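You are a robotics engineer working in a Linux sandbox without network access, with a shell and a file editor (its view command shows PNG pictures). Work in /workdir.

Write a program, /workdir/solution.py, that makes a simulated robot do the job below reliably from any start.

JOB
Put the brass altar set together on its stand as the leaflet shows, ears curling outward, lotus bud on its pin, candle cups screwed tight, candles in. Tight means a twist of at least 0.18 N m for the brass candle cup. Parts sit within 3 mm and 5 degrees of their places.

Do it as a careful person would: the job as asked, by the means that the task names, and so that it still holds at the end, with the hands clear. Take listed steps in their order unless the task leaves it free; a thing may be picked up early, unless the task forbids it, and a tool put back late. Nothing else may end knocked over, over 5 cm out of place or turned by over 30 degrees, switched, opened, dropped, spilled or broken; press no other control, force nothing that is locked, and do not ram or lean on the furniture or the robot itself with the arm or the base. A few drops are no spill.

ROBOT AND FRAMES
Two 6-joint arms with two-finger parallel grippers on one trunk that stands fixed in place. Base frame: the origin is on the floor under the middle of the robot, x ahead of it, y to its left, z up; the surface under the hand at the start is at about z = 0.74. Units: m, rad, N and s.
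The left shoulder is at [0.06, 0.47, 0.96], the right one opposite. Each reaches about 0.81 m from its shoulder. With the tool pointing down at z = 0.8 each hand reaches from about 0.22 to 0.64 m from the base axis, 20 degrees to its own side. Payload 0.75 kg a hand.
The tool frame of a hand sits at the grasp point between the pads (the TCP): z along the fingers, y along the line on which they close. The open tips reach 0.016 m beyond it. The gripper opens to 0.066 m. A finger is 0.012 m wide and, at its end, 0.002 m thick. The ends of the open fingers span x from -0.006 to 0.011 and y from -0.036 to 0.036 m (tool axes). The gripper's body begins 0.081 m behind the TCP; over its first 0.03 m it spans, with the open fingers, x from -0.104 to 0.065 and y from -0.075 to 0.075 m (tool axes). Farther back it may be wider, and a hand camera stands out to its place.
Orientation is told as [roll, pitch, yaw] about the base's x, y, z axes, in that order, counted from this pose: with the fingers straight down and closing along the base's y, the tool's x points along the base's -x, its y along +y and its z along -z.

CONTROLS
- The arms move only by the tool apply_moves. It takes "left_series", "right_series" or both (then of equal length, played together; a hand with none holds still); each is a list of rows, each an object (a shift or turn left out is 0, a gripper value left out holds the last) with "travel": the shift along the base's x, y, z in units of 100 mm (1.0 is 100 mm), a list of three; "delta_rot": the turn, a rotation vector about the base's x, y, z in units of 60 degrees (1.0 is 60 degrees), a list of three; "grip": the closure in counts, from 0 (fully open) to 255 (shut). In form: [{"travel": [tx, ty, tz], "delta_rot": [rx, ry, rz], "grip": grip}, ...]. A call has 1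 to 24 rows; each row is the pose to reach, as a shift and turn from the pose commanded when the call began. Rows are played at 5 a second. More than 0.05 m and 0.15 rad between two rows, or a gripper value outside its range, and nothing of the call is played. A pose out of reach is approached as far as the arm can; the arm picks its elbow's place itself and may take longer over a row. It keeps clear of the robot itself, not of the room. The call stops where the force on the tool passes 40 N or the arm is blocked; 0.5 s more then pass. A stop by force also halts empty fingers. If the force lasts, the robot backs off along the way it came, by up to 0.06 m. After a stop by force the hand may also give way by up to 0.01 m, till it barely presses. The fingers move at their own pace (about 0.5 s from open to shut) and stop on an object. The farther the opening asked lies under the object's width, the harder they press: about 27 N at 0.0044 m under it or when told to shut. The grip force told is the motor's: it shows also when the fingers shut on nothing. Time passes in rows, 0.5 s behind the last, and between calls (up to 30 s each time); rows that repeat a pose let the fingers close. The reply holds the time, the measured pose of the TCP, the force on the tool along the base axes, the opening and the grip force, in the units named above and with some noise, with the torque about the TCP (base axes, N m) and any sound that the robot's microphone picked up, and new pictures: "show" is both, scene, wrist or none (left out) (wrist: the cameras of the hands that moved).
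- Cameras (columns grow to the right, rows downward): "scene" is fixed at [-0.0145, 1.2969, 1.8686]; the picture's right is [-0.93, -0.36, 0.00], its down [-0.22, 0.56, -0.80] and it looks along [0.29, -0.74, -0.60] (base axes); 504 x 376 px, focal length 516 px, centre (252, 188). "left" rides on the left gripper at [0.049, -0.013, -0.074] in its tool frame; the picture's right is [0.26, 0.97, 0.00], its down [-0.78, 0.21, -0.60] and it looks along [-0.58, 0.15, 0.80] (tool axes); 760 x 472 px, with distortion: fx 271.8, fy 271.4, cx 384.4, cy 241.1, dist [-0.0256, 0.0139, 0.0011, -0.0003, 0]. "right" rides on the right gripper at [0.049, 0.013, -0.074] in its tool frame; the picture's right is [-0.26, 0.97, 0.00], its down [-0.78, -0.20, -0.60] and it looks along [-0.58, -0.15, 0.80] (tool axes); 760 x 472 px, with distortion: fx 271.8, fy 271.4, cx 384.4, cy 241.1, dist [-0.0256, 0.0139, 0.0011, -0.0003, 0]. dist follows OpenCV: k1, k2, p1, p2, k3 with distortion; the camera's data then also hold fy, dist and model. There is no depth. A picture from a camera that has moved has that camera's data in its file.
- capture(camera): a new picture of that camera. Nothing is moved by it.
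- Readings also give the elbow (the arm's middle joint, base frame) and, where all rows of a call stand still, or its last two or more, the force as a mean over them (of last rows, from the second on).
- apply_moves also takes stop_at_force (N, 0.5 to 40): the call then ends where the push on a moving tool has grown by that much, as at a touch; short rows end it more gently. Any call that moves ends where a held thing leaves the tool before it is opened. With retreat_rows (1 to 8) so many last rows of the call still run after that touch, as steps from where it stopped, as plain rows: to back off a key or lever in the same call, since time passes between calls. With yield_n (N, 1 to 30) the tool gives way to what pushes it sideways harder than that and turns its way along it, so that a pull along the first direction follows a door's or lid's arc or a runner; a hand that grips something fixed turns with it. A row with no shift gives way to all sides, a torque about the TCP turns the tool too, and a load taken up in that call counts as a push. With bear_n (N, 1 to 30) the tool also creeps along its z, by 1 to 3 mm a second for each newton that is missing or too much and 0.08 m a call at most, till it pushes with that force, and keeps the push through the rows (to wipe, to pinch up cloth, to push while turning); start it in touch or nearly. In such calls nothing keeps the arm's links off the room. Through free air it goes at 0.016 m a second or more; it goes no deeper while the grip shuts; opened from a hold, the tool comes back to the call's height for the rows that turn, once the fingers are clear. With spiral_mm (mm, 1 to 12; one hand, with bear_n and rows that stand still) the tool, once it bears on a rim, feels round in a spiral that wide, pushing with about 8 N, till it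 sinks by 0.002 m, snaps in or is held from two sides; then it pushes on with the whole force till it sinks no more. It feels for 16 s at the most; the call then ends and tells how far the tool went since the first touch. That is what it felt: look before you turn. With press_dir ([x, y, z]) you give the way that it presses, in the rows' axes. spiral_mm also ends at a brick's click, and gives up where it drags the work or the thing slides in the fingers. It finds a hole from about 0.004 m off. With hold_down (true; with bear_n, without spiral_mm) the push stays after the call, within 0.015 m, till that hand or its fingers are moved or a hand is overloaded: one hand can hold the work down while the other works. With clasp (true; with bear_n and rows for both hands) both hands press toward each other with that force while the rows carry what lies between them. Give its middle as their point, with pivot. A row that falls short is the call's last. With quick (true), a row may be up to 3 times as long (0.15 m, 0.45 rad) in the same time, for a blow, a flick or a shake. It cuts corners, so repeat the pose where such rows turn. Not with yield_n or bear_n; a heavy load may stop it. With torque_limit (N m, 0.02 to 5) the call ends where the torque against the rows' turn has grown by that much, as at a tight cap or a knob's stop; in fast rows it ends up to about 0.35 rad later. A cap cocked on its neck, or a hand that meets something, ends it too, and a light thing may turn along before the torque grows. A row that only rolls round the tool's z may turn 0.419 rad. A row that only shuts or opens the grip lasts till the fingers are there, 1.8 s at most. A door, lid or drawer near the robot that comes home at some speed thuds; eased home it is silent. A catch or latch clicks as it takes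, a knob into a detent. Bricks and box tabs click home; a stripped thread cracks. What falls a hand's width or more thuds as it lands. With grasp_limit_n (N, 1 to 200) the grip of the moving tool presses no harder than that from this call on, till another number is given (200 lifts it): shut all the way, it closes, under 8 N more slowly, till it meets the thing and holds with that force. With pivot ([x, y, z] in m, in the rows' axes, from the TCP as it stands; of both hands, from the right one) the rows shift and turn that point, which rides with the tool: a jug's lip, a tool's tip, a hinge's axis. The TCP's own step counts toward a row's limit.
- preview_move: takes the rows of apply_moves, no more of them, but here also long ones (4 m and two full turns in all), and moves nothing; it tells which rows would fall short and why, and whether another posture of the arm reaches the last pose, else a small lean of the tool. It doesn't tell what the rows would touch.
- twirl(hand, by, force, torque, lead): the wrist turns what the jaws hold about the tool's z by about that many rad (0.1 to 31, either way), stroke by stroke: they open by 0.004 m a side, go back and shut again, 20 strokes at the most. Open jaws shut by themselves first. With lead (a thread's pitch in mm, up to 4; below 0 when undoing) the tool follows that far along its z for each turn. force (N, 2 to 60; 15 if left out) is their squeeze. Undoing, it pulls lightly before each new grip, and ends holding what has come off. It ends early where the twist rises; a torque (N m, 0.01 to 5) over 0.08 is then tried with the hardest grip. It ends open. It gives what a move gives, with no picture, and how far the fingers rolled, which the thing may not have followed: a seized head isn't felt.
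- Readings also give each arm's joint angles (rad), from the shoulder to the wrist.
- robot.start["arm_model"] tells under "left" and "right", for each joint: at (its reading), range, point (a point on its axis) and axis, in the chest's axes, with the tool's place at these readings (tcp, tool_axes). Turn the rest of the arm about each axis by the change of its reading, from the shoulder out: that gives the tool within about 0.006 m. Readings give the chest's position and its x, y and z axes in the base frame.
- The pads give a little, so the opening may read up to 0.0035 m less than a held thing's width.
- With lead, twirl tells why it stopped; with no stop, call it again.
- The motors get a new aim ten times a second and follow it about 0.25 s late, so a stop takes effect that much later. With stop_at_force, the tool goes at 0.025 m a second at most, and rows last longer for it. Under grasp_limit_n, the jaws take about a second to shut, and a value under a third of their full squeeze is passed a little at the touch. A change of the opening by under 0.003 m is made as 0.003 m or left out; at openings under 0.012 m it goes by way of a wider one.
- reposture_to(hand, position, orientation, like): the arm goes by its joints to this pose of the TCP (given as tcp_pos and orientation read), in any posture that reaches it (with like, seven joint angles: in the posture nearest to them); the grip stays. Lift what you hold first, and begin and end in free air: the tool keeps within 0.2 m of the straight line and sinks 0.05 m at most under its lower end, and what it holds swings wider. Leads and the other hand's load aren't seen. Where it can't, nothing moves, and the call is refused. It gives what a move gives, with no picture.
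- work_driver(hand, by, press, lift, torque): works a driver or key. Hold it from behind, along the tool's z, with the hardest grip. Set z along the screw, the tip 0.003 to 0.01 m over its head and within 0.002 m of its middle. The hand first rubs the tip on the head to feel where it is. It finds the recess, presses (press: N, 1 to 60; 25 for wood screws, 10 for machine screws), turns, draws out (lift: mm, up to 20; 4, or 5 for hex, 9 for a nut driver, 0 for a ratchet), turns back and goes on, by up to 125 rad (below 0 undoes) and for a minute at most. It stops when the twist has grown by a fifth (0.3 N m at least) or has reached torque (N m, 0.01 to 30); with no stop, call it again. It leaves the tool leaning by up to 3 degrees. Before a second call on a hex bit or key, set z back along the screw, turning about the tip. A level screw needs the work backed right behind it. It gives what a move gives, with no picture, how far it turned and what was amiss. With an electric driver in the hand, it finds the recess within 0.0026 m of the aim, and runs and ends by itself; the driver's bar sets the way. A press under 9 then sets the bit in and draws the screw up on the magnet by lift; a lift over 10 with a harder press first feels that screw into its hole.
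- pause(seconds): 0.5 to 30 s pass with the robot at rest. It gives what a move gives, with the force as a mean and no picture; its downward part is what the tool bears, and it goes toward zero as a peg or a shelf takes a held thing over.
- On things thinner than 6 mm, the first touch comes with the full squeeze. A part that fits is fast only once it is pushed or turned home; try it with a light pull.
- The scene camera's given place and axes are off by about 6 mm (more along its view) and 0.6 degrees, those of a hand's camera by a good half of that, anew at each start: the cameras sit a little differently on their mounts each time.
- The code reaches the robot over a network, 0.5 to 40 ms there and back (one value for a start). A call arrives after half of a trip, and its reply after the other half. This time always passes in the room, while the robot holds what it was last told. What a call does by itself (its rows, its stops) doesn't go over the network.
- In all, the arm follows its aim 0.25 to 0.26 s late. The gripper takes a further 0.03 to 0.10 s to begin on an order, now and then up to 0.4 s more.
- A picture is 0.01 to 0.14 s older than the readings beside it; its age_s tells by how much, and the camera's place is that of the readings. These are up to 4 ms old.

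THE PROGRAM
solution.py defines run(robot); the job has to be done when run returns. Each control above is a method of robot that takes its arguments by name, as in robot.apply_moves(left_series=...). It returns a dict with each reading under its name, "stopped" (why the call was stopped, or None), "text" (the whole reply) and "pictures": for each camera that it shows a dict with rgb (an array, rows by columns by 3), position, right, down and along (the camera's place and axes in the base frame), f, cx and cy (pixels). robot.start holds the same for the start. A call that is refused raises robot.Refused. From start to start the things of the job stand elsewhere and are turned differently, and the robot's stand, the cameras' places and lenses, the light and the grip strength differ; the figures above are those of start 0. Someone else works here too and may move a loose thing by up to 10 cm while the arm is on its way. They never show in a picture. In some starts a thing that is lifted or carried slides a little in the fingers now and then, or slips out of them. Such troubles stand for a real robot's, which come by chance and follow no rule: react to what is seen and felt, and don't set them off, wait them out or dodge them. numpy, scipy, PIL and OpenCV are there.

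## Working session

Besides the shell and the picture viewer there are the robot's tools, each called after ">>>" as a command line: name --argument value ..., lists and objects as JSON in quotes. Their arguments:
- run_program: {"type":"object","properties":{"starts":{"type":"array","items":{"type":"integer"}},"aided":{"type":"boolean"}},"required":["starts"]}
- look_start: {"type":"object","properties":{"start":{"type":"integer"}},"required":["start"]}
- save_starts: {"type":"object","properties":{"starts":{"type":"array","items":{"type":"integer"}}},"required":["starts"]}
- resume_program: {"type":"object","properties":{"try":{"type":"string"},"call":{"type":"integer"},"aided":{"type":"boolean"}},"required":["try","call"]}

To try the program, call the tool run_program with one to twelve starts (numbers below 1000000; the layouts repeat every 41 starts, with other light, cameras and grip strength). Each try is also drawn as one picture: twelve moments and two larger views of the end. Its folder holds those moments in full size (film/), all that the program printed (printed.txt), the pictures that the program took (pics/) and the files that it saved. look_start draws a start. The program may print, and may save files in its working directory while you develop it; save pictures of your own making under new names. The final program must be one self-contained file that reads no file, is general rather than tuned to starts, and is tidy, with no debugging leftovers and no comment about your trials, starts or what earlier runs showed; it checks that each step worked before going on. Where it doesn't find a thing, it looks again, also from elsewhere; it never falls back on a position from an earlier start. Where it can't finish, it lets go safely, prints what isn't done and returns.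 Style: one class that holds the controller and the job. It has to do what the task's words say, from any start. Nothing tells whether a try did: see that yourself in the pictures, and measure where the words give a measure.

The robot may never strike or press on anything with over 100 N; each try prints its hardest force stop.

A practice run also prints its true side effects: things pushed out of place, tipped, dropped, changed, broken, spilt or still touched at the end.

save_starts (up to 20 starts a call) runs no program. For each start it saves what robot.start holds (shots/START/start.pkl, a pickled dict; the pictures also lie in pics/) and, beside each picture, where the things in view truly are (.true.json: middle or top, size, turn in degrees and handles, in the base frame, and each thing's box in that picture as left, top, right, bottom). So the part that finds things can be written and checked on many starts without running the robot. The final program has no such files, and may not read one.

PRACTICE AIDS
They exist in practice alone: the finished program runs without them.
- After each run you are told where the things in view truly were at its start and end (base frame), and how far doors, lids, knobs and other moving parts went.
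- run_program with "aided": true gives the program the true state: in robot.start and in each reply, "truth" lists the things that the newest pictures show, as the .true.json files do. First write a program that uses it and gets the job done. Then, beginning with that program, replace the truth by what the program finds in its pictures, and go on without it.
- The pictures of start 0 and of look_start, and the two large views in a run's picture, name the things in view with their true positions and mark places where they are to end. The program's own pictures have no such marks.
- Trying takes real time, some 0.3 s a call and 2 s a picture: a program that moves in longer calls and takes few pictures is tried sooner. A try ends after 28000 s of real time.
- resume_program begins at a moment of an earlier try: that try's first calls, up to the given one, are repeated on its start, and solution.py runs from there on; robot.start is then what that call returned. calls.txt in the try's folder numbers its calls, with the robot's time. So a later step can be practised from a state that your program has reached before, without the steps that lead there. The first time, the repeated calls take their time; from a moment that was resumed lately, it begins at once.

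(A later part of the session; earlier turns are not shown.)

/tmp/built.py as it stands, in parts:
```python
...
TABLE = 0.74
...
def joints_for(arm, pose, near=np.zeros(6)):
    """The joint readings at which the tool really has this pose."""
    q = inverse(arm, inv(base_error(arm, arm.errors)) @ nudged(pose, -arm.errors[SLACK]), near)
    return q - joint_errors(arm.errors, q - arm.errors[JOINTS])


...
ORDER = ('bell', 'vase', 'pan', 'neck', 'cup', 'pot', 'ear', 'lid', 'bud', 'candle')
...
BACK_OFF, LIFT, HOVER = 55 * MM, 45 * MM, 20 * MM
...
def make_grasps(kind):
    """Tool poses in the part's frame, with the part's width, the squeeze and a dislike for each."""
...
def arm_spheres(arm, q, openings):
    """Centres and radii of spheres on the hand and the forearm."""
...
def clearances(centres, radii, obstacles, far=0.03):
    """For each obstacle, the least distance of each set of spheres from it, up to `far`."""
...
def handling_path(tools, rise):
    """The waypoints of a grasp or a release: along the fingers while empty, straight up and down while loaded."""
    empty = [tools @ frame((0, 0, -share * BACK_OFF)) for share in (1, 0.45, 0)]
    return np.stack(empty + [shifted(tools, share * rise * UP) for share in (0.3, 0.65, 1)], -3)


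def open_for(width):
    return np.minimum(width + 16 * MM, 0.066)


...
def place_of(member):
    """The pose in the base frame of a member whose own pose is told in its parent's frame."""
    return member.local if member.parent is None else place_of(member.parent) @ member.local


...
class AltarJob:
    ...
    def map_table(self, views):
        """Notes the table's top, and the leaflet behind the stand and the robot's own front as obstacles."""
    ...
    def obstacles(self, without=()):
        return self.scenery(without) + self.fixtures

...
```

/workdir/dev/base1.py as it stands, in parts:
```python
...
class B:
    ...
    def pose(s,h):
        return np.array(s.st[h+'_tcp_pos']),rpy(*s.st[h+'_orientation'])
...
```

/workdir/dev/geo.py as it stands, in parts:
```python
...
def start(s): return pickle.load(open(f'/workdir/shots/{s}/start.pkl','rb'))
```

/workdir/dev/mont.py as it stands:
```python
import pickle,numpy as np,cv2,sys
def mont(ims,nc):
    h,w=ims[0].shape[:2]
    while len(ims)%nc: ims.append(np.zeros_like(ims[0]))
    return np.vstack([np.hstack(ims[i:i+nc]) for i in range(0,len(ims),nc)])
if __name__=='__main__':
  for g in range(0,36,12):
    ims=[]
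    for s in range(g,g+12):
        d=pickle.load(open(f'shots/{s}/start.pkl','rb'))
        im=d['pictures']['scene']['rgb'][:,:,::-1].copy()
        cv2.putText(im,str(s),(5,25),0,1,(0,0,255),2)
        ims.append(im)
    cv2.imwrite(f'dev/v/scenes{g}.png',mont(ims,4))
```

```bash
cd /workdir; cat src/e_estimate.py src/f_find.py
```

```text
# ---------------------------------------------------------------- the job

def place_of(member):
    """The pose in the base frame of a member whose own pose is told in its parent's frame."""
    return member.local if member.parent is None else place_of(member.parent) @ member.local


def doubt(across, up=0.1, lean=0.1, yaw=0.1):
    """Standard deviations of a pose, from mm and degrees."""
    return np.array([across * MM, across * MM, up * MM, lean * DEG, lean * DEG, yaw * DEG])


class AltarJob:
    """Keeps a joint estimate of the arms' errors and the parts' poses, and assembles the set with it."""

    def __init__(self, robot):
        self.robot, self.shapes, self.reply = robot, make_shapes(), robot.start
        self.grasps = {kind: make_grasps(kind) for kind in ORDER}
        self.members, self.things, self.spread = [], [], np.zeros((0, 0))
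        self.arms = [self.enrol_arm(side) for side in ('left', 'right')]
        self.read(robot.start)

    # ------------------------------------------------------------ the estimate

    def enrol(self, doubts, **fields):
        first = len(self.spread)
        self.spread = block_diag(self.spread, np.diag(doubts ** 2))
        self.members.append(Record(slot=slice(first, len(self.spread)), **fields))
        return self.members[-1]

    def enrol_arm(self, side):
        start = self.robot.start
        arm = self.enrol(ARM_DOUBT, kind='arm', parent=None, errors=np.zeros(len(ARM_DOUBT)), held=None,
                         sag=np.array([0, 0.7, 0.4, 0, 0, 0]) * DEG, **vars(make_arm(side, start)))
        arm.q, pose = read_arm(arm, start)
        arm.camera = self.enrol(doubt(3, 3, 0.25, 0.25), kind='camera', parent=arm,
                                local=inv(pose) @ camera_pose(start['pictures'][side]))
        return arm

    def enrol_thing(self, kind, pose, doubts):
        self.things.append(self.enrol(doubts, kind=kind, shape=self.shapes[kind], parent=None, local=pose, done=False))
        return self.things[-1]

    def restate(self, thing, pose, doubts, parent=None):
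        """Forgets what was known of a thing's pose; the doubts are told in its parent's axes."""
        thing.parent, thing.local = parent, pose if parent is None else inv(place_of(parent)) @ pose
        self.spread[thing.slot], self.spread[:, thing.slot] = 0, 0
        self.spread[thing.slot, thing.slot] = np.diag(doubts ** 2)

    def locate(self, arm, q):
        """Takes new joint readings; the part of the arm's error that no model explains fades with the distance."""
        kept = np.exp(-norm(q - arm.q))
        slack = np.arange(len(self.spread))[arm.slot][SLACK]
        self.spread[slack] *= kept
        self.spread[:, slack] *= kept
        self.spread[slack, slack] += (1 - kept ** 2) * ARM_DOUBT[SLACK] ** 2
        arm.errors[SLACK] *= kept
        arm.q, arm.local = q, true_pose(arm, q)
        changed = np.array([true_pose(arm, q, errors) for errors in arm.errors + 1e-5 * np.eye(len(arm.errors))])
        arm.slopes = gap(changed, arm.local).T / 1e-5

    def motion(self, member, point):
        """The step of a member about a point, in base axes, for a unit step of each unknown."""
        slopes = np.zeros((6, len(self.spread)))
        while member is not None:
            pose = place_of(member)
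            own = member.slopes if member.kind == 'arm' else np.kron(np.eye(2), (pose @ inv(member.local))[:3, :3])
            slopes[:, member.slot], member = lever(point - pose[:3, 3]) @ own, member.parent
        return slopes

    def correct(self, link, spread, step, information):
        """Kalman update with a fitted step of the six combinations of unknowns in `link`."""
        gain = self.spread @ link.T
        change = gain @ np.linalg.solve(spread, step)
        self.spread -= gain @ np.linalg.solve(np.eye(6) + information @ spread, information) @ gain.T
        for member in self.members:
            if member.kind == 'arm':
                member.errors += change[member.slot]
                member.local = true_pose(member, member.q)
            else:
                member.local = nudged(member.local, change[member.slot])

    def take_view(self, arm):
        """The arm's newest picture, without the fingers' part of it."""
        view = make_view(self.reply['pictures'][arm.side])
        view.arm, view.q, view.opening = arm, arm.q, arm.opening
        self.mask_fingers(view)
        return view

    def mask_fingers(self, view):
        view.pose = place_of(view.arm.camera)
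        covered = silhouette(view, [solid * MM for solid in finger_solids(view.opening)], view.arm.local)
        view.free = cv2.erode(1 - covered, np.ones((7, 7)), borderValue=0).astype(np.float32)

    def scenery(self, without=()):
        return [(thing.shape, place_of(thing)) for thing in self.things if thing not in without]

    def observe(self, view, thing, least=0.35):
        """Fits one thing in a view and, if enough of its edges show, corrects the estimate."""
        camera, pose = view.arm.camera, place_of(thing)
        view.pose = place_of(camera)
        link = self.motion(thing, pose[:3, 3]) - self.motion(camera, pose[:3, 3])
        distance = norm(pose[:3, 3] - view.pose[:3, 3])
        error = np.repeat([0.1 * MM + distance / 1000, 0.2 * MM / thing.shape.radius], 3)
        spread = link @ self.spread @ link.T + np.diag(error ** 2)
        found = fit(view, thing.shape, pose, spread, self.scenery([thing]))
        found.taken = found.support > least and found.surprise < 6
        if found.taken:
            self.correct(link, spread, found.step, found.information)
            view.pose = place_of(camera)
        return found

    def calibrate_camera(self, arm, views):
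        """Finds the camera's place on the hand from the open fingers, which stand still in its pictures."""
        still = np.percentile([view.rgb for view in views], 80, axis=0)
        view = make_view(dict(self.robot.start['pictures'][arm.side], rgb=still))
        view.foreground = np.clip((110 - still[..., 1]) / 60, 0, 1).astype(np.float32)
        fingers = make_shape(finger_solids(views[0].opening)[:4], rim_only=True)
        view.arm = arm
        return self.observe(view, self.enrol(doubt(0.1), kind='fingers', shape=fingers, parent=arm, local=frame()))

    # ------------------------------------------------------------ finding things

    def revisit(self, view):
        self.locate(view.arm, view.q)
        view.pose = place_of(view.arm.camera)

    def spot_stand(self, view):
        """The best pose for the stand's board in one view, by foreground on it and table round it, and its score."""
        x, y, yaw = lattice((0.24, 0.02), (0.36, 0.02), (90 * DEG, 10 * DEG)).T
        poses = upright(x + 0.52, y, TABLE, yaw + np.pi / 2)
        inside = np.c_[lattice((168, 42), (48, 48)), np.full(27, 24)] * MM
        around = np.linspace(oblong(208, 88, 12), np.roll(oblong(208, 88, 12), 1, 0), 8, endpoint=False) * MM
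        signed = (view.foreground - 0.5) * view.free
        score = (sample(signed, project(view, carry(poses, inside))).mean(1)
                 - sample(signed, project(view, carry(poses, around.reshape(-1, 3)))).mean(1))
        return score.max(), poses[score.argmax()]

    def find_stand(self, views):
        """Finds the stand and, from how it shows in all views, the errors of both arms."""
        spots = []
        for view in views:
            self.revisit(view)
            self.mask_fingers(view)
            spots.append(self.spot_stand(view))
        order = np.argsort([-score for score, _ in spots])
        self.stand = self.enrol_thing('stand', spots[order[0]][1], doubt(30, yaw=6))
        for i in order:
            self.revisit(views[i])
            self.observe(views[i], self.stand)

    def explain(self, views, things):
        """Takes the things' silhouettes out of what is still to be explained in the views."""
        for view, thing in itertools.product(views, things):
            view.unexplained = view.unexplained * (1 - cv2.dilate(silhouette(view, thing.shape.solids, place_of(thing)), None))

    def candidates(self, views, kind, rests, count):
        """The likeliest poses of a kind of part among its ways to rest on the table, each with its score."""
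        shape, maps, peaks, found = self.shapes[kind], {}, [], []
        for rest in rests:
            corners = carry(rest, shape.corners)
            level = round(corners[(norm(corners[:, :2], axis=1) + 0.02 * corners[:, 2]).argmax(), 2], 2)
            if level not in maps:
                maps[level] = occupancy(views, level)
            answer = cv2.filter2D(maps[level], -1, footprint(shape, rest[:3, :3]))
            top = (answer == cv2.dilate(answer, np.ones((13, 13)))) & (answer > 0.12)
            peaks += [(value, shifted(rest, point)) for value, point in zip(answer[top], GROUND[top])]
        for _, pose in sorted(peaks, key=lambda peak: -peak[0])[:count]:
            near, others = clearest(views, pose[:3, 3]), self.scenery()
            for size in (2.5, 1):
                x, y, yaw = lattice(*[(3 * size * MM, size * MM)] * 2, (3.2 * size * DEG * (len(rests) > 1), 1.6 * size * DEG)).T
                poses = nudged(pose, np.c_[x, y, np.zeros((len(x), 3)), yaw])
                scores = match(near, shape, poses, others)[0]
                pose = poses[scores.argmax()]
            bonus = 0.3 * (bore_shows(near, shape, pose) - 0.5) if kind in THREADED and pose[2, 2] > 0.9 else 0
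            found.append(Record(kind=kind, pose=pose, score=scores.max() + bonus))
        return found

    def pick_out(self, views, kinds, found):
        """Shares the candidates' places out among the wanted kinds; None for one that doesn't show."""
        places = []
        for entry in sorted(found, key=lambda entry: -entry.score):
            middle = carry(entry.pose, self.shapes[entry.kind].middle[None])[0, :2]
            place = next((place for place in places if norm(place['middle'] - middle) < 0.022), None)
            if place is None:
                places.append({'middle': middle, entry.kind: entry})
            else:
                place.setdefault(entry.kind, entry)
        scores = np.array([[place[kind].score if kind in place else 0 for place in places] + [0.4] * len(kinds)
                           for kind in kinds])
        return [places[j][kinds[i]] if j < len(places) else None for i, j in zip(*linear_sum_assignment(-scores))]

    def stock_holder(self, views):
        """Turns the holder's model so that its candles fit, and adds them and any ear that stands in it."""
        holder, near = self.holder, clearest(views, self.holder.local[:3, 3], 9)

        def score(kind, pose):
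            x, y = lattice(*[(3 * MM, MM)] * 2).T
            return match(near, self.shapes[kind], shifted(pose, np.c_[x, y, 0 * x]), self.scenery(), (edginess,))[0].max()

        holes = [upright(x * MM, 0, CANDLE_SEAT * MM) for x in CANDLE_HOLES]
        holder.local = max([holder.local, holder.local @ upright(0, 0, 0, np.pi)],
                           key=lambda pose: sum(score('candle', pose @ hole) for hole in holes))
        stock = [('candle', holder.local @ hole) for hole in holes]
        for x in SLOTS:
            poses = [holder.local @ upright(x * MM, 0, HOLDER_TOP * MM, yaw) for yaw in (0, np.pi)]
            scores = [score('ear', pose) for pose in poses]
            if max(scores) > 0.4:
                stock.append(('ear', poses[np.argmax(scores)]))
        for kind, pose in stock:
            self.restate(self.enrol_thing(kind, pose, doubt(1)), pose, doubt(0.7, 0.3, 1.5, 2), holder)

    def find_parts(self, views):
        """Finds the parts that are still missing, the large ones first; tells which don't show."""
        for view in views:
            self.revisit(view)
            view.unexplained = view.free
        self.explain(views, self.things)
        for group in (['holder'], ['pot', 'lid'], ['bud'] + 2 * [*THREADED, 'cup'], ['ear'] * 2):
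            kinds, known = list(group), len(self.things)
            for thing in self.things:
                if thing.kind in kinds:
                    kinds.remove(thing.kind)
            found = [entry for kind in dict.fromkeys(kinds) for entry in self.candidates(views, kind, rests(kind), 14)]
            for entry in filter(None, self.pick_out(views, kinds, found) if kinds else []):
                thing = self.enrol_thing(entry.kind, entry.pose, doubt(3, yaw=3))
                thing.score = entry.score
                if entry.kind == 'holder':
                    self.holder = thing
                    self.stock_holder(views)
            self.explain(views, self.things[known:])

    def refine(self, views):
        for view in views:
            self.revisit(view)
            for thing in sorted(self.things, key=lambda thing: -thing.shape.radius):
                self.observe(view, thing)

    def map_table(self, views):
        """Notes the table's top, and the leaflet behind the stand and the robot's own front as obstacles."""
        filled = occupancy(views, TABLE)
        labels, stats = cv2.connectedComponentsWithStats((filled < 0.04).astype(np.uint8))[1:3]
        rim = ConvexHull(GROUND[labels == 1 + stats[1:, cv2.CC_STAT_AREA].argmax()][:, :2]).equations
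        spots = GROUND[::4, ::4].reshape(-1, 3)
        self.table = spots[(spots[:, :2] @ rim[:, :2].T + rim[:, 2]).max(1) < -0.045]
        x, y = self.stand.local[:2, 3]
        behind = np.median(filled[:, abs(GROUND[0, :, 1] - y) < 0.18], axis=1) * (GROUND[:, 0, 0] > x + 0.09)
        foot = np.append(GROUND[behind > 0.1, 0, 0], GROUND[-1, 0, 0])[0]
        leaflet = make_shape([block([(50, 240, z), (50, 240, z + 50)], 40 + z / 4) for z in range(0, 300, 50)])
        trunk = make_shape([block([(170, 650, 0), (170, 650, 90)])]
                           + [lathe([(95, 0), (95, 260)], *arm.shoulder[:2] / MM) for arm in self.arms])
        self.fixtures = [(leaflet, upright(foot, y, TABLE)), (trunk, upright(0, 0, TABLE))]
```

```bash
cd /workdir; cat src/g_plan.py src/h_motion.py; cat dev/lib.py dev/logger.py dev/exp4.py dev/t18.py dev/t19.py dev/t22.py
```

```text
    # ------------------------------------------------------------ planning

    def obstacles(self, without=()):
        return self.scenery(without) + self.fixtures

    def path_costs(self, arm, paths, openings, obstacles):
        """Costs of straight paths (paths, waypoints) of the tool, and their joints."""
        key = joints_for(arm, paths[:, paths.shape[1] // 2])
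        q = joints_for(arm, paths, key[:, None])
        costs = strain(arm, q)
        fit = costs < UNFIT
        if fit.any():
            centres, radii = arm_spheres(arm, q[fit], np.broadcast_to(openings, q.shape[:2])[fit])
            gaps = clearances(centres, radii, obstacles, 0.015).min(-1)
            blocked = (gaps < 0.5 * MM).any(0) | ((centres[..., 2] - radii).min((1, 2)) < TABLE)
            costs[fit] = np.where(blocked, UNFIT, costs[fit] + 2 * ((1 - gaps / 0.015) ** 3).sum(0))
        return costs, q

    def handlings(self, arm, thing, pose, rise, grasps=None):
        """For each grasp, the least cost of taking or leaving the thing at a pose, and the tool's pose for it."""
        grasps = grasps or self.grasps[thing.kind]
        tools = pose @ grasps.turns[:, None] @ grasps.poses
        widths = np.tile(grasps.widths, len(tools))[:, None]
        costs = self.path_costs(arm, handling_path(tools.reshape(-1, 4, 4), rise),
                                np.where(np.arange(6) < 3, open_for(widths), widths), self.obstacles([thing]))[0]
        costs = costs.reshape(tools.shape[:2])
        return costs.min(0), tools[costs.argmin(0), np.arange(costs.shape[1])]

    def seats(self, kind):
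        """The places that parts of a kind go to, each on its parent, with the depth to which a part goes in."""
        def mounted(kind):
            return [thing for thing in self.things if thing.kind == kind and thing.done]

        if kind in STACK:
            places = [(self.stand, side * ROD_SPAN, STACK[kind], ROD_TOP - STACK[kind]) for side in (-1, 1)]
        elif kind == 'pot':
            places = [(self.stand, 0, POT_SEAT, PLATE_TOP - POT_SEAT)]
        elif kind == 'ear':
            places = [(pot, side * SOCKET_SPAN, SOCKET_TOP, EAR_PEG) for pot in mounted('pot') for side in (-1, 1)]
        elif kind == 'lid':
            places = [(pot, 0, POT_TOP - LID_RIM, LID_RIM) for pot in mounted('pot')]
        elif kind == 'bud':
            places = [(lid, 0, KNOB_TOP, PIN_TOP - KNOB_TOP) for lid in mounted('lid')]
        else:
            places = [(cup, 0, CUP_TOP - CUP_DEPTH, CUP_DEPTH) for cup in mounted('cup')]
        seats = [Record(parent=parent, local=upright(x * MM, 0, z * MM, np.pi * (x < 0)), depth=depth * MM)
                 for parent, x, z, depth in places]
        return [seat for seat in seats
                if all(norm(gap(place_of(thing), place_of(seat))[:3]) > 0.02 for thing in mounted(kind))]

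    def best_move(self, thing, takes, seat):
        """The cheapest way to bring a thing to a seat in one grasp, given each arm's ways to take it."""
        moves = [Record(cost=UNFIT)]
        for arm, (costs, tools) in takes:
            if costs.min() < UNFIT:
                leave = self.handlings(arm, thing, place_of(seat), seat.depth + HOVER)[0]
                total = costs + leave + self.grasps[thing.kind].dislikes
                i = total.argmin()
                moves.append(Record(cost=total[i], thing=thing, arm=arm, grasp=i, tool=tools[i], seat=seat))
        return min(moves, key=lambda move: move.cost)

    def takes(self, thing, pose=None):
        pose = place_of(thing) if pose is None else pose
        return [(arm, self.handlings(arm, thing, pose, LIFT)) for arm in self.arms]

    def free_spots(self, thing):
        """Places on the table with room for the thing, the roomiest and best within reach of both arms first."""
        spots = self.table[(self.table[:, 0] < 0.66) & (abs(self.table[:, 1]) < 0.4)]
        width = norm(thing.shape.corners[:, :2], axis=1).max() if thing.kind != 'ear' else 0.04
        room = clearances(spots[:, None] + (TABLE + 0.015) * UP, np.array([width]), self.obstacles([thing]), 0.05).min(0)
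        reach = np.max([norm(spots[:, :2] - arm.shoulder[:2], axis=1) for arm in self.arms], 0)
        chosen = []
        for i in np.argsort(reach - 2 * room):
            if room[i] > 0.01 and all(norm(spots[i] - spot) > 0.04 for spot in chosen):
                chosen.append(spots[i])
        return chosen

    def best_relay(self, thing, takes, seat):
        """The cheapest way to set a thing down where it can be taken anew and brought to its seat."""
        best, pose = Record(cost=UNFIT), place_of(thing)
        rest = max(rests(thing.kind), key=lambda rest: rest[2, :3] @ pose[2, :3])
        leaves = [self.handlings(arm, thing, place_of(seat), seat.depth + HOVER)[0] + self.grasps[thing.kind].dislikes
                  for arm in self.arms]
        yaws = np.arange(0, 360 // len(self.grasps[thing.kind].turns), 30) * DEG
        for tried, spot in enumerate(self.free_spots(thing)[:40]):
            if best.cost < 3 + tried / 2:
                break
            for yaw in yaws:
                halt = Record(parent=None, local=upright(*spot, yaw) @ rest, depth=0.0)
                ways = self.takes(thing, halt.local)
                onward = min((costs + leave).min() for (_, (costs, _)), leave in zip(ways, leaves))
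                for (arm, (costs, tools)), (_, (there, _)) in zip(takes, ways):
                    total = costs + there + self.grasps[thing.kind].dislikes + onward
                    i = total.argmin()
                    if total[i] < best.cost:
                        best = Record(cost=total[i], thing=thing, arm=arm, grasp=i, tool=tools[i], seat=halt)
        return best

    def next_move(self, kind):
        """Shares the loose parts of a kind out among their seats and tells the best move to make now."""
        parts, seats = [thing for thing in self.things if thing.kind == kind and not thing.done], self.seats(kind)
        takes = [self.takes(part) for part in parts]
        moves = [[self.best_move(part, ways, seat) for seat in seats] for part, ways in zip(parts, takes)]
        costs = np.array([[min(move.cost, 30) + 3 * norm(gap(place_of(part), place_of(seat))[:3])
                           for move, seat in zip(row, seats)] for row, part in zip(moves, parts)])
        pairs = sorted(zip(*linear_sum_assignment(costs)), key=lambda pair: costs[pair])
        for i, j in pairs + [(i, j) for i in range(len(parts)) for j in range(len(seats)) if (i, j) not in pairs]:
            move = moves[i][j]
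            if move.cost > RELAY_COST:
                relay = self.best_relay(parts[i], takes[i], seats[j])
                move = relay if relay.cost + RELAY_COST / 2 < move.cost else move
            if move.cost < UNFIT:
                return move
        raise RuntimeError(f'no way found to bring a {kind} to its place')

    def route(self, arm, goal):
        """Joint waypoints to `goal` that keep the hand, and what it holds, clear of everything."""
        def lifted(q, height):
            pose = true_pose(arm, q)
            via = joints_for(arm, shifted(pose, max(height - pose[2, 3], 0) * UP), q)
            via[2] = max(via[2], min(q[2], arm.crank + 25 * DEG))
            return np.clip(via, *(arm.limits + [[0.1], [-0.1]]))

        def room(points):
            q = np.vstack([np.linspace(a, b, int(abs(b - a).max() / (1.5 * DEG)) + 2) for a, b in zip(points, points[1:])])
            centres, radii = arm_spheres(arm, q, np.full(len(q), arm.opening))
            if arm.held:
                shape = arm.held.shape
                centres = np.concatenate([centres, carry(true_pose(arm, q) @ arm.held.local, shape.centres)], 1)
                radii = np.r_[radii, norm(shape.halves[:, 1:], axis=1) + shape.halves[:, 0] - shape.halves[:, 1]]
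            gaps = clearances(centres, radii, self.obstacles([arm.held]), 0.04).min(0)
            gaps = np.minimum(gaps, (centres[..., 2] - radii).min(1) - TABLE)
            tips = centres[:, 0]
            wanted = [gaps[i] - 2 * MM + 0.15 * norm(tips - tips[i], axis=1) for i in (0, -1)]
            return (gaps - np.minimum(np.minimum(*wanted), 0.035)).min()

        best = (-np.inf, [])
        for heights in sorted(itertools.product((0, 0.93, 1.0, 1.08), repeat=2), key=sum):
            points = [arm.q]
            for q in (lifted(arm.q, heights[0]), lifted(goal, heights[1]), goal):
                if abs(q - points[-1]).max() > 2 * DEG or q is goal:
                    points.append(q)
            best = max(best, (room(points), points[1:]), key=lambda entry: entry[0])
            if best[0] >= 0:
                break
        return best[1]

    # ------------------------------------------------------------ moving an arm

    def read(self, reply):
        self.reply = reply
        for arm in self.arms:
            arm.opening = reply[arm.side + '_opening']
            self.locate(arm, read_arm(arm, reply)[0])

    def play(self, arm, aims, grip=None, **options):
        """Sends joint aims as rows; tells whether they all ran."""
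        aims = np.reshape(aims, (-1, 6))
        stride = gap(forward(arm, aims), forward(arm, np.vstack([arm.aim, aims[:-1]])))
        counts = np.maximum(norm(stride[:, :3], axis=1) / 0.04, norm(stride[:, 3:], axis=1) / 0.12).astype(int) + 1
        aims = np.vstack([np.linspace(a, b, n + 1)[1:] for a, b, n in zip([arm.aim, *aims], aims, counts)])
        for part in np.array_split(aims, (len(aims) + 23) // 24):
            rows = [dict(travel=(step[:3] * 10).tolist(), delta_rot=(step[3:] / (60 * DEG)).tolist(),
                         **({} if grip is None else dict(grip=int(grip))))
                    for step in gap(forward(arm, part), forward(arm, arm.aim))]
            self.read(self.robot.apply_moves(**{arm.side + '_series': rows}, **options))
            arm.aim = arm.q if self.reply['stopped'] else part[-1]
            if self.reply['stopped'] or 'out of reach' in self.reply['text']:
                return False
        return True

    def learn_sag(self, arm, before, sense):
        """Updates how far each joint hangs below its aim, apart from its friction."""
        moved = (abs(arm.q - before) > 0.15 * DEG) & (abs(sense) > 0.99)
        lag = arm.aim + arm.sag - arm.q
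        change = np.where(moved, 0.4 * (lag - sense * DRAG), lag - np.clip(lag, -1.3 * DRAG, 1.3 * DRAG))
        arm.sag = np.clip(arm.sag - np.clip(change, -0.5 * DEG, 0.5 * DEG), -SAG_LIMIT, SAG_LIMIT)

    def swing(self, arm, q):
        """Goes to joint readings by the joints."""
        before, sense = arm.q, np.clip((q - arm.q) / (0.1 * DEG), -1, 1)
        aim = np.clip(q + sense * DRAG - arm.sag, *arm.limits)
        pose, like = forward(arm, aim), np.zeros(7)
        like[arm.index] = aim * arm.sense
        self.read(self.robot.reposture_to(
            hand=arm.side, position=pose[:3, 3].tolist(), like=like.tolist(),
            orientation=Rotation.from_matrix(pose[:3, :3] @ pointing(0, 0).T).as_euler('xyz').tolist()))
        arm.aim = arm.q if self.reply['stopped'] else aim
        if not self.reply['stopped']:
            self.learn_sag(arm, before, sense)
import pickle,time,glob,sys,os
from mont import mont
def load_src():
    return ''.join(open(f).read() for f in sorted(glob.glob('/workdir/src/[a-z]_*.py')))
open('/tmp/built.py','w').write(load_src())
exec(compile(load_src(),'/tmp/built.py','exec'))
np.set_printoptions(suppress=True,precision=2,linewidth=190)
def run_dir(tag): return '/workdir/runs/'+tag
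def load_log(tag):
    d=run_dir(tag); L=pickle.load(open(d+'/log.pkl','rb'))
    F={h:iter(sorted(glob.glob(f'{d}/pics/*_{h}.png'),key=lambda f:int(os.path.basename(f).split('_')[0]))) for h in('left','right','scene')}
    for name,kw,o in L:
        for h,p in o['pictures'].items(): p['file']=next(F[h],None)
    return L
def with_rgb(o):
    for p in o['pictures'].values():
        if 'rgb' not in p: p['rgb']=cv2.imread(p['file'])[:,:,::-1].copy()
    return o
def draw(view,items,k=1,roi=None,img=None,flip=True):
    im=cv2.resize((view.rgb if img is None else img)[:,:,::-1].copy(),None,fx=k,fy=k,interpolation=cv2.INTER_CUBIC)
    for i,(S,T,*c) in enumerate(items):
        o=outline(view,S,T,[x[:2] for x in items[:i]+items[i+1:]],spacing=3/k**.5)
        for u,v in (o.spots+.5)*k-.5: cv2.circle(im,(int(round(u)),int(round(v))),0 if k<3 else 1,c[0] if c else (255,0,255),-1)
    if roi is not None:
        x0,y0,x1,y1=[int(a*k) for a in roi]; P=2000; im=cv2.copyMakeBorder(im,P,P,P,P,cv2.BORDER_CONSTANT)[y0+P:y1+P,x0+P:x1+P]
    return np.ascontiguousarray(im[::-1,::-1] if flip else im)
def label(im,t): cv2.putText(im,str(t),(4,16),0,.55,(0,255,255),2); return im
def save(ims,nc,name='a'): cv2.imwrite(f'/workdir/dev/v/{name}.png',mont(list(ims),nc))
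class Fake:
    def __init__(s,start): s.start=start
def survey_views(tag):
    L=load_log(tag); job=AltarJob(Fake(with_rgb(L[0][2]))); views=[]; truth={}
    for n,kw,o in L:
        job.read(with_rgb(o))
        for a in job.arms:
            if a.side in o['pictures']: views.append(job.take_view(a))
        for t in o.get('truth',[]): truth[tuple(t['centre'])]=t
    return job,views,list(truth.values())
TAGS=['012_start%d'%i for i in(0,1,2,4,8,10,22,36)]
NM=dict(bell='bell',vase='vase',pan='pan',neck='neck',cup='cup',bud='bud',pot='pot',lid='lid',ear='ear',candle='altar candle')
def middle(t):
    c=carry(place_of(t),t.shape.corners); return (c.min(0)+c.max(0))/2 if t.kind!='ear' else carry(place_of(t),t.shape.middle[None])[0]
def compare(job,truth):
    P=[]
    for t in truth:
        k=[k for k,v in NM.items() if v in t['name']]
        c=[x for x in job.things if k and x.kind==k[0]]
        if k: 
            if not c: print('   MISSING',t); continue
            x=min(c,key=lambda x:norm(middle(x)-t['centre'])); P.append((k[0],middle(x)[:2],np.array(t['centre'][:2])))
    A=np.array([p[1] for p in P]); B=np.array([p[2] for p in P]); ok=np.array([p[0]!='ear' for p in P])&(norm(A-B,axis=1)<.02)
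    a,b=A[ok].mean(0),B[ok].mean(0); u,v=A[ok]-a,B[ok]-b; th=np.arctan2((u[:,0]*v[:,1]-u[:,1]*v[:,0]).sum(),(u*v).sum()); sc=(norm(v)/norm(u))
    e=((A-a)@euler('Z',th)[:2,:2].T*sc+b-B)*1e3
    print('   shift',(a-b)*1e3,'turn %.2f scale %.4f'%(np.degrees(th),sc),' '.join('%s%.1f'%(p[0][:2],x) for p,x in zip(P,norm(e,axis=1))))

import pickle,time
np.set_printoptions(suppress=True,precision=2,linewidth=190)
class Logged:
    def __init__(s,robot,first=0):
        s.r=robot; s.start=robot.start; s.Refused=robot.Refused; s.log=[]; s.n=first; s.note('start',{},robot.start)
    def note(s,name,kw,o):
        o['n']=s.n; s.n+=1
        d={k:v for k,v in o.items() if k!='pictures'}; d['pictures']={h:{k:v for k,v in p.items() if k!='rgb'} for h,p in o.get('pictures',{}).items()}
        s.log.append((name,kw,d))
    def __getattr__(s,name):
        def f(**kw):
            o=getattr(s.r,name)(**kw); s.note(name,kw,o); return o
        return f
    def save(s): pickle.dump(s.log,open('log.pkl','wb'))
TOUR=[(.37,.17,1,-20,-20,-10),(.33,.24,1,-15,30,0),(.39,.28,1,-25,40,-10),(.35,.21,1,-25,80,-10),(.48,.27,1,-20,70,10),(.48,.25,1,-25,90,-30),(.44,.4,1,-15,60,-30),(.40,.28,1.02,25,55,0)]
def run(robot):
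    robot=Logged(robot); s=AltarJob(); s.robot=robot; s.arms=[make_arm(h,robot.start) for h in('left','right')]
    s.locate=lambda a,q:setattr(a,'q',q)
    s.read(robot.start)
    for a,sg in zip(s.arms,(1,-1)):
        a.errors=np.zeros(21); a.sag=np.array([0,.7,.4,0,0,0])*DEG
        a.tour=[inverse(a,frame([x,sg*y,z],pointing(t*DEG,-sg*h*DEG,-sg*r*DEG))) for x,y,z,t,h,r in TOUR]
    park=np.radians([0,-15,100,0,75,0])
    s.swing(s.arms[1],park)
    for a in s.arms:
        for q in a.tour: s.swing(a,q); s.play(a,a.aim,show='wrist')
        s.swing(a,park)
    robot.save()
from lib import *
ims=[]
for tag in TAGS[int(sys.argv[1])::2]:
    job,views,truth=survey_views(tag); t=time.time()
    for a in job.arms: job.calibrate_camera(a,[v for v in views if v.arm is a])
    job.find_stand(views); T=job.stand.local; print(tag,T[:3,3]*1e3,np.degrees(np.arctan2(T[1,0],T[0,0])),time.time()-t)
    for v in views:
        job.revisit(v); job.observe(v,job.stand); v.unexplained=v.free*(1-cv2.dilate(silhouette(v,job.stand.shape.solids,T),np.ones((5,5))))
    pickle.dump((job,views,truth),open(f'/tmp/{tag}.pkl','wb'))


from lib import *
for tag in TAGS[int(sys.argv[1])::2]:
    job,views,truth=pickle.load(open(f'/tmp/{tag}.pkl','rb')); t=time.time(); print(tag)
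    job.find_parts(views); print('  ',len(job.things),' '.join('%s%02d'%(x.kind[:2],100*getattr(x,'score',0)) for x in job.things),time.time()-t); compare(job,truth)
    job.refine(views); compare(job,truth); print('  ',time.time()-t)
    pickle.dump((job,views,truth),open(f'/tmp/{tag}b.pkl','wb'))
from lib import *
def describe(m):
    T=m.tool; return '%s%s%s c%.1f t%.0f'%(m.thing.kind[:3],m.arm.side[0].upper(),'>(%.2f %.2f)'%tuple(m.seat.local[:2,3]) if m.seat.parent is None else '',m.cost,np.degrees(np.arccos(-T[2,2])))
def dry(job):
    out=[]
    for kind in ORDER:
        for _ in range(6):
            if not job.seats(kind): break
            try: m=job.next_move(kind)
            except RuntimeError as e:
                out.append('FAIL '+kind); m=Record(thing=[t for t in job.things if t.kind==kind and not t.done][0],seat=job.seats(kind)[0])
            else: out.append(describe(m))
            job.restate(m.thing,place_of(m.seat),doubt(1),m.seat.parent); m.thing.done=m.seat.parent is not None
    return out
if __name__=='__main__':
  for tag in TAGS[int(sys.argv[1])::2]:
    job,views,truth=pickle.load(open(f'/tmp/{tag}b.pkl','rb')); t=time.time(); job.grasps={k:make_grasps(k) for k in ORDER}; job.map_table(views)
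    print(tag,job.stand.local[:2,3],job.fixtures[0][1][0,3]-job.stand.local[0,3],job.table[:,0].min()); print('  ',' | '.join(dry(job)),round(time.time()-t),flush=True)
```

View /workdir/start0/pics/000_scene.png

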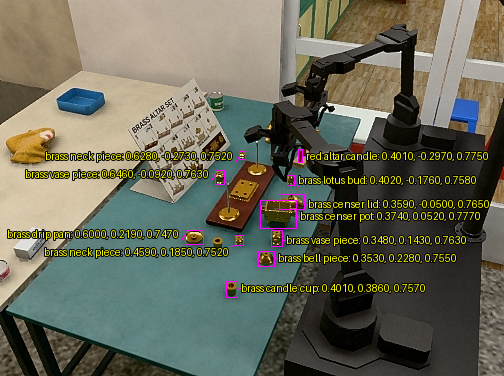

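```bash
cd /workdir/dev; ls /tmp/012*; cat > t23.py <<'E'
from lib import *
def why(job,arm,thing,pose,rise):
    g=job.grasps[thing.kind]; tools=pose@g.turns[:,None]@g.poses; widths=np.tile(g.widths,len(tools))[:,None]
    paths=handling_path(tools.reshape(-1,4,4),rise); op=np.where(np.arange(6)<3,open_for(widths),widths)
    key=joints_for(arm,paths[:,3]); q=joints_for(arm,paths,key[:,None])
    bend=np.degrees(q[...,2]-arm.crank); pitch=np.degrees(abs(q[...,4])); margin=np.degrees(np.minimum(q-arm.limits[0],arm.limits[1]-q).min(-1))
    c,r=arm_spheres(arm,q,op); things=[t for t in job.things if t is not thing]; names=[t.kind for t in things]+['leaflet','trunk']
    gaps=clearances(c,r,job.obstacles([thing]),.015).min(-1)
    return Record(bend=bend.min(1),pitch=pitch.min(1),margin=margin.min(1),gaps=gaps,names=names,low=(c[...,2]-r).min((1,2))-TABLE,tools=tools.reshape(-1,4,4),q=q,ng=len(g.poses))
def report(w,n=8,sel=None):
    good=np.minimum.reduce([(w.bend-16)/3,(w.pitch-12)/3,(w.margin-6)/3,w.gaps.min(0)*1e3-.5,w.low*1e3])
    good=np.where(w.bend<1,-99,good)
    for i in np.argsort(-good)[:n]:
        T=w.tools[i]; print('     g%d tilt %.0f head %.0f bend %.0f pitch %.0f margin %.0f gap %.1f %s low %.1f'%(i%w.ng,np.degrees(np.arccos(-T[2,2])),np.degrees(np.arctan2(T[1,2],T[0,2])),w.bend[i],w.pitch[i],w.margin[i],w.gaps[:,i].min()*1e3,w.names[w.gaps[:,i].argmin()],w.low[i]*1e3))
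def load(n):
    job,views,truth=pickle.load(open(f'/tmp/012_start{n}b.pkl','rb')); job.grasps={k:make_grasps(k) for k in ORDER}; job.map_table(views); return job
if __name__=='__main__':
  for n,kind,xy in [(0,'vase',(.646,-.092)),(22,'vase',(.69,-.09)),(1,'neck',(.588,-.033)),(22,'neck',(.683,-.18)),(36,'pan',(.692,.24)),(10,'bud',(.684,-.173))]:
    job=load(n); t=min([t for t in job.things if t.kind==kind],key=lambda t:norm(t.local[:2,3]-xy)); print(n,kind,t.local[:3,3],'stand',job.stand.local[:2,3],'leaflet',job.fixtures[0][1][0,3])
    for a in job.arms:
        print('  ',a.side,a.shoulder,a.upper,a.fore,a.hand); report(why(job,a,t,place_of(t),LIFT),4)
E
python3 t23.py
```

```text
/tmp/012_start0.pkl
/tmp/012_start0b.pkl
/tmp/012_start1.pkl
/tmp/012_start10.pkl
/tmp/012_start10b.pkl
/tmp/012_start1b.pkl
/tmp/012_start2.pkl
/tmp/012_start22.pkl
/tmp/012_start22b.pkl
/tmp/012_start2b.pkl
/tmp/012_start36.pkl
/tmp/012_start36b.pkl
/tmp/012_start4.pkl
/tmp/012_start4b.pkl
/tmp/012_start8.pkl
/tmp/012_start8b.pkl
0 vase [ 0.65 -0.09  0.74] stand [ 0.53 -0.04] leaflet 0.7400000000000005
   left [0.06 0.47 0.96] 0.3058806466581369 0.29999721665375495 0.19972208190382956
     g0 tilt 0 head -157 bend -0 pitch 90 margin -8 gap -3.8 stand low 14.6
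     g1 tilt 15 head -0 bend -0 pitch 79 margin -9 gap -4.9 stand low 14.9
     g2 tilt 30 head -0 bend -0 pitch 68 margin -10 gap -4.9 stand low 18.3
     g3 tilt 40 head -0 bend -0 pitch 62 margin -12 gap -4.9 stand low 21.5
   right [ 0.06 -0.47  0.96] 0.3058236583392462 0.30003256489921226 0.1997200791107394
     g3 tilt 40 head 10 bend 28 pitch 38 margin 2 gap 0.9 stand low 15.6
     g3 tilt 40 head 60 bend 25 pitch 42 margin 0 gap 3.0 stand low 15.6
     g3 tilt 40 head 20 bend 34 pitch 30 margin 5 gap -1.8 stand low 15.6
     g4 tilt 45 head -0 bend 25 pitch 44 margin -1 gap 1.3 stand low 15.9
22 vase [ 0.7  -0.09  0.74] stand [ 0.58 -0.05] leaflet 0.7875000000000006
   left [0.06 0.47 0.96] 0.3058703156568156 0.3000121664199637 0.19973267133846678
     g0 tilt 0 head 15 bend -0 pitch 93 margin -8 gap -21.0 stand low 13.8
     g1 tilt 15 head 0 bend -0 pitch 82 margin -9 gap -4.6 stand low 14.4
     g2 tilt 30 head 0 bend -0 pitch 71 margin -10 gap -3.8 stand low 18.6
     g3 tilt 40 head 0 bend -0 pitch 65 margin -12 gap -4.0 stand low 22.7
   right [ 0.06 -0.47  0.96] 0.30584089000655224 0.2999726820895529 0.19972503598697885
     g4 tilt 45 head 20 bend 20 pitch 20 margin -3 gap -4.9 stand low 15.9
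     g5 tilt 52 head 20 bend 33 pitch 10 margin 1 gap -6.4 stand low 16.6
     g4 tilt 45 head 50 bend 8 pitch 27 margin -9 gap -13.5 stand low 15.9
     g5 tilt 52 head 50 bend 26 pitch 20 margin -2 gap -14.2 stand low 16.6
1 neck [ 0.59 -0.04  0.74] stand [ 0.48 -0.05] leaflet 0.6600000000000005
   left [0.06 0.47 0.96] 0.30581245886981123 0.3000434968467072 0.199724234884002
     g5 tilt 52 head -70 bend 17 pitch 32 margin -8 gap -9.7 stand low 4.6
     g4 tilt 45 head -30 bend 17 pitch 26 margin -6 gap -10.8 stand low 3.9
     g4 tilt 45 head -40 bend 23 pitch 20 margin -4 gap -13.1 stand low 3.9
     g4 tilt 45 head -60 bend 15 pitch 28 margin -7 gap -14.7 stand low 3.9
   right [ 0.06 -0.47  0.96] 0.305876478337253 0.30001568292340985 0.19972766458355237
     g2 tilt 30 head 40 bend 34 pitch 34 margin 5 gap 5.9 stand low 3.2
     g3 tilt 40 head 70 bend 39 pitch 34 margin 5 gap 2.2 stand low 3.6
     g2 tilt 30 head 30 bend 33 pitch 35 margin 5 gap 7.1 stand low 3.2
     g2 tilt 30 head 50 bend 33 pitch 35 margin 5 gap 5.3 stand low 3.2
22 neck [ 0.68 -0.19  0.74] stand [ 0.58 -0.05] leaflet 0.7875000000000006
   left [0.06 0.47 0.96] 0.3058703156568156 0.3000121664199637 0.19973267133846678
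     g0 tilt 0 head 13 bend -0 pitch 92 margin -9 gap -10.0 pot low 5.3
     g1 tilt 15 head 0 bend -0 pitch 82 margin -10 gap 1.6 stand low 5.8
     g2 tilt 30 head 0 bend -0 pitch 72 margin -11 gap -3.8 stand low 10.8
     g3 tilt 40 head 0 bend -0 pitch 67 margin -12 gap -3.8 stand low 16.1
   right [ 0.06 -0.47  0.96] 0.30584089000655224 0.2999726820895529 0.19972503598697885
     g3 tilt 40 head 50 bend 42 pitch 29 margin 7 gap -1.1 stand low 3.6
     g3 tilt 40 head 60 bend 33 pitch 39 margin 3 gap -1.1 stand low 3.6
     g2 tilt 30 head 50 bend 25 pitch 43 margin 1 gap 1.2 stand low 3.2
     g4 tilt 45 head 60 bend 39 pitch 36 margin 5 gap -1.8 stand low 3.9
36 pan [0.69 0.24 0.74] stand [0.58 0.06] leaflet 0.7475000000000006
   left [0.06 0.47 0.96] 0.30581670981161246 0.30007958944253443 0.19972676335433864
     g2 tilt 30 head -30 bend 35 pitch 39 margin 6 gap 4.3 pot low 3.7
     g2 tilt 30 head -20 bend 36 pitch 38 margin 6 gap 0.1 stand low 3.7
     g2 tilt 30 head -0 bend 32 pitch 44 margin 4 gap 4.3 stand low 3.7
     g2 tilt 30 head -40 bend 32 pitch 44 margin 4 gap 1.9 stand low 3.7
   right [ 0.06 -0.47  0.96] 0.30582593088225857 0.2999601473529442 0.19973407320735237
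     g0 tilt 0 head 149 bend 0 pitch 89 margin -9 gap -4.9 lid low 5.4
     g1 tilt 15 head -0 bend 0 pitch 79 margin -9 gap -4.9 lid low 6.2
     g2 tilt 30 head -0 bend 0 pitch 70 margin -10 gap -2.9 stand low 12.0
     g3 tilt 40 head -0 bend 0 pitch 65 margin -12 gap -2.0 stand low 18.1
10 bud [ 0.69 -0.18  0.74] stand [ 0.59 -0.04] leaflet 0.7675000000000006
   left [0.06 0.47 0.96] 0.30586065454713196 0.2999932832581423 0.19982674996106004
     g0 tilt 0 head 4 bend -0 pitch 91 margin -9 gap -3.8 cup low 7.9
     g1 tilt 15 head 0 bend -0 pitch 81 margin -9 gap -2.8 stand low 8.5
     g2 tilt 30 head 0 bend -0 pitch 71 margin -11 gap -2.9 stand low 13.4
     g3 tilt 40 head 0 bend -0 pitch 65 margin -12 gap -3.8 stand low 18.5
   right [ 0.06 -0.47  0.96] 0.3058386175746941 0.3000214825641657 0.19982765073933087
     g4 tilt 45 head 60 bend 29 pitch 43 margin 0 gap -1.5 stand low 6.9
     g3 tilt 40 head 60 bend 21 pitch 47 margin -3 gap -0.1 stand low 6.6
     g4 tilt 45 head 50 bend 39 pitch 32 margin 5 gap -2.9 stand low 6.9
     g5 tilt 52 head 60 bend 36 pitch 41 margin 2 gap -2.9 stand low 7.6
```

```bash
cd /workdir/dev; python3 - <<'E'
from t23 import *
job=load(0)
for a in job.arms: print(np.degrees(a.limits), np.degrees(a.crank), a.sense, np.degrees(a.errors[:6]), a.errors[6:9]*1e3,np.degrees(a.errors[9:15]))
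for k in ('at','range','axis','point'): print(k, np.array(job.robot.start['arm_model']['left'][k]))
t=min([t for t in job.things if t.kind=='vase'],key=lambda t:norm(t.local[:2,3]-(.646,-.092)))
w=why(job,job.arms[1],t,place_of(t),LIFT)
for i in range(len(w.q)):
    if w.gaps[:,i].min()>0 and w.bend[i]>10: print(i%7,i//7*10,np.degrees(w.q[i,2]),w.gaps[:,i].min()*1e3)
E
cat exp_base.py | head -80
```

```text
[[-175. -104.    2. -175. -105. -175.]
 [ 175.   70.  178.  175.  126.  175.]] 11.231560657932361 [-1.  1.  1. -1.  1. -1.] [ 1.57 -0.25  0.22 -3.44  1.09 -4.51] [1.09 0.92 2.59] [-0.06  0.09  0.11 -0.01 -0.01  0.14]
[[-175. -104.    2. -175. -105. -175.]
 [ 175.   70.  178.  175.  126.  175.]] 11.228184438540856 [1. 1. 1. 1. 1. 1.] [ 0.47 -0.12 -0.18 -0.4  -2.27  0.31] [-2.36 -1.4  -0.95] [-0.03 -0.03  0.03 -0.03  0.    0.02]
at [0.92 0.34 0.   1.3  0.   1.52 0.91]
range [[-3.05  3.05]
 [-1.82  1.22]
 [ 0.    0.  ]
 [ 0.03  3.11]
 [-3.05  3.05]
 [-1.83  2.2 ]
 [-3.05  3.05]]
axis [[ 0.    0.   -1.  ]
 [ 0.79  0.61  0.  ]
 [ 0.    0.    0.  ]
 [ 0.79  0.61  0.  ]
 [-0.61  0.79  0.07]
 [ 0.79  0.61 -0.  ]
 [ 0.01 -0.01  1.  ]]
point [[ 0.06  0.47 -0.05]
 [ 0.06  0.47  0.  ]
 [ 0.06  0.47  0.  ]
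 [ 0.15  0.35  0.26]
 [ 0.28  0.19  0.25]
 [ 0.34  0.11  0.24]
 [ 0.34  0.11  0.14]]
3 0 [ 39.37  74.79  26.   -31.56  53.83  53.8 ] 5.246977233993421
4 0 [ 40.21  70.85  36.37 -41.24  46.58  63.77] 1.2583927300607103
3 10 [ 37.55  68.3   39.24 -27.99  42.21  44.68] 0.9394663768827783
3 60 [ 26.74  69.92  35.91  30.5   45.61 -49.19] 2.9934155331709094
import pickle
np.set_printoptions(suppress=True,precision=1,linewidth=170)
ERR0=dict(left=[0.02065, 0.00686, -0.00031, -0.06173, 0.02679, -0.07835, 0.00532, 0.00427, 9e-05, -0.00834, -0.00243, 0.00079, -0.00461, -0.00114, 0.00193, 0.00333, -0.00238, -2e-05, 0.01261, -0.00188, 0.00535],
 right=[-0.0025, -0.00452, -0.00266, -0.00711, -0.03729, 0.0079, -0.00892, 0.00085, -0.00132, -0.00077, 0.00367, -0.0001, 0.00114, 0.00257, -0.00294, -0.00384, 0.00035, -0.00014, -0.00091, -0.00264, 0.00405])
K=np.array([1e3]*3+[57.3]*3)
class X:
    def __init__(s,robot):
        s.robot=robot; s.log=[]; s.arms={}
        for h in('left','right'):
            a=s.arms[h]=make_arm(h,robot.start); a.errors=np.array(ERR0[h]); a.drag=np.array([.2,.55,.45,.3,.35,.3])*DEG
        s.take(robot.start)
        for a in s.arms.values(): a.aim=a.q.copy(); a.sag=np.zeros(6)
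    def take(s,reply):
        s.reply=reply
        for a in s.arms.values():
            a.q=read_arm(a,reply)[0]; a.pose=true_pose(a,a.q); a.opening=reply[a.side+'_opening']
        if reply['stopped'] or 'reach' in reply['text']: print('!!',reply['stopped'],[l for l in reply['text'].split('\n') if 'reach' in l])
    def play(s,a,aims,grip=None,**kw):
        aims=np.array(aims); grips=grip if isinstance(grip,list) else [grip]*len(aims)
        for i in range(0,len(aims),24):
            steps=gap(forward(a,aims[i:i+24]),forward(a,a.aim))
            rows=[dict(travel=list(d[:3]*10),delta_rot=list(d[3:]/(60*DEG)),**({} if g is None else dict(grip=g))) for d,g in zip(steps,grips[i:])]
            s.take(s.robot.apply_moves(**{a.side+'_series':rows},**kw)); a.aim=aims[i:i+24][-1]
            if s.reply['stopped']: a.aim=a.q.copy(); break
    def follow(s,a,path,learn=True,hold=0,**kw):
        path=np.array(path); q0=a.q; d=np.diff(np.vstack([q0,path]),axis=0)
        sense=np.clip(d*len(path)/(0.08*DEG),-1,1); aims=path+sense*a.drag-a.sag
        s.play(a,list(aims)+[aims[-1]]*hold,**kw)
        if learn: s.learn(a,q0,sense[-1],.4)
    def learn(s,a,q0,sense,gain):
        moved=(abs(a.q-q0)>.15*DEG)&(abs(sense)>.99); lag=a.aim+a.sag-a.q
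        a.sag=a.sag-np.where(moved,gain*(lag-sense*a.drag),lag-np.clip(lag,-a.drag*1.3,a.drag*1.3))
        if s.v: print('      dq',np.degrees(a.q-q0),'lag',' '.join('%5.2f'%x for x in np.degrees(a.aim-a.q)),'sag',' '.join('%5.2f'%x for x in np.degrees(a.sag)))
    v=False
    def swing(s,a,goal,**kw):
        q=joints_for(a,goal); q0=a.q; T=forward(a,q); like=np.zeros(7); like[a.index]=q*a.sense; t=s.reply['t']
        s.take(s.robot.reposture_to(hand=a.side,position=T[:3,3].tolist(),orientation=Rotation.from_matrix(T[:3,:3]@pointing(0,0).T).as_euler('xyz').tolist(),like=like.tolist()))
        a.aim=q; s.learn(a,q0,np.sign(q-q0),.4)
    def glide(s,a,goal,step=.01,**kw):
        d=gap(goal,a.pose); n=int(max(norm(d[:3])/step,norm(d[3:])/.08))+1
        s.follow(a,joints_for(a,np.array([nudged(a.pose,d*(i+1)/n) for i in range(n)]),a.q),**kw)
    def grip(s,a,g,n=4,**kw): s.play(a,[a.aim]*n,g,**kw)
    def tell(s,a,goal,tag=''):
        e=gap(a.pose,goal); h=np.arctan2(*(goal[1::-1,3]-a.shoulder[1::-1])); U=turn(h*UP); r=s.reply
        print(tag,r['t'],'err',e[:3]@U*1e3,e[3:]@U*57.3,'F',np.array(r[a.side+'_contact_force'])@U,'M',' '.join('%.2f'%m for m in r[a.side+'_torque']),'open %.1f'%(a.opening*1e3),r[a.side+'_finger_force'])
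    def pic(s,h,tag=''):
        o=s.robot.capture(camera=h); a=s.arms[h]
        s.log.append(dict(tag=tag,cam=h,pic=o['pictures'][h],truth=o.get('truth'),q=a.q,poses={k:b.pose for k,b in s.arms.items()},last={k:v for k,v in s.reply.items() if k not in('pictures','truth','arm_model')}))
        return o
    def near(s,o,p,r=.08): print([(t['name'][6:],t['centre'],{k:v for k,v in t.items() if k in('tilt','yaw','roll','pitch')}) for t in o.get('truth',[]) if norm(np.subtract(t['centre'][:2],p[:2]))<r])
    def save(s): pickle.dump(s.log,open('log.pkl','wb'))
    def hand(s,a,p,tilt,ahead=0,off=0):
        h=np.arctan2(p[1]-a.shoulder[1],p[0]-a.shoulder[0])+off*DEG
        return frame(np.array(p)-ahead*np.array([np.cos(h),np.sin(h),0]),pointing(tilt*DEG,h))
    def hand(s,a,p,tilt,ahead=0,off=0):
        h=np.arctan2(p[1]-a.shoulder[1],p[0]-a.shoulder[0])+off*DEG
        return frame(np.array(p)-ahead*np.array([np.cos(h),np.sin(h),0]),pointing(tilt*DEG,h))@frame([0,.0023 if a.side=='left' and ahead else 0,0])
    def see(s,a,p,tag,r=.04):
        o=s.pic(a.side,tag); print('   ',tag,[(t['name'][6:10],t['centre'][:2],t['foot_top_z'],t['yaw'],t['tilt']) for t in o.get('truth',[]) if norm(np.subtract(t['centre'][:2],p[:2]))<r])
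    def pick(s,a,B,tag,up=.06,**kw):
        print(tag,'q',np.degrees(joints_for(a,shifted(B,up*UP))),np.degrees(joints_for(a,B)))
        s.swing(a,shifted(B,(1.0-B[2,3])*UP)); s.swing(a,shifted(B,up*UP))
        for d in(.03,.008,0): s.glide(a,shifted(B,d*UP))
        s.grip(a,255,**kw); s.tell(a,B,'shut'); G=shifted(B,up*UP); s.glide(a,shifted(B,.02*UP)); s.glide(a,G); s.tell(a,G,'lift'); s.see(a,B[:3,3],tag); s.swing(a,shifted(B,(1.0-B[2,3])*UP))
    def lower(s,a,T,ds,tag='in'):
        for d in ds: G=shifted(T,d*MM*UP); s.glide(a,G,learn=False); s.tell(a,G,tag+' %d'%d)
    def above(s,a,T):
        s.swing(a,shifted(T,.04*UP))
        for d in(20,10,4): G=shifted(T,d*MM*UP); s.glide(a,G)
        s.tell(a,G,'above')
```

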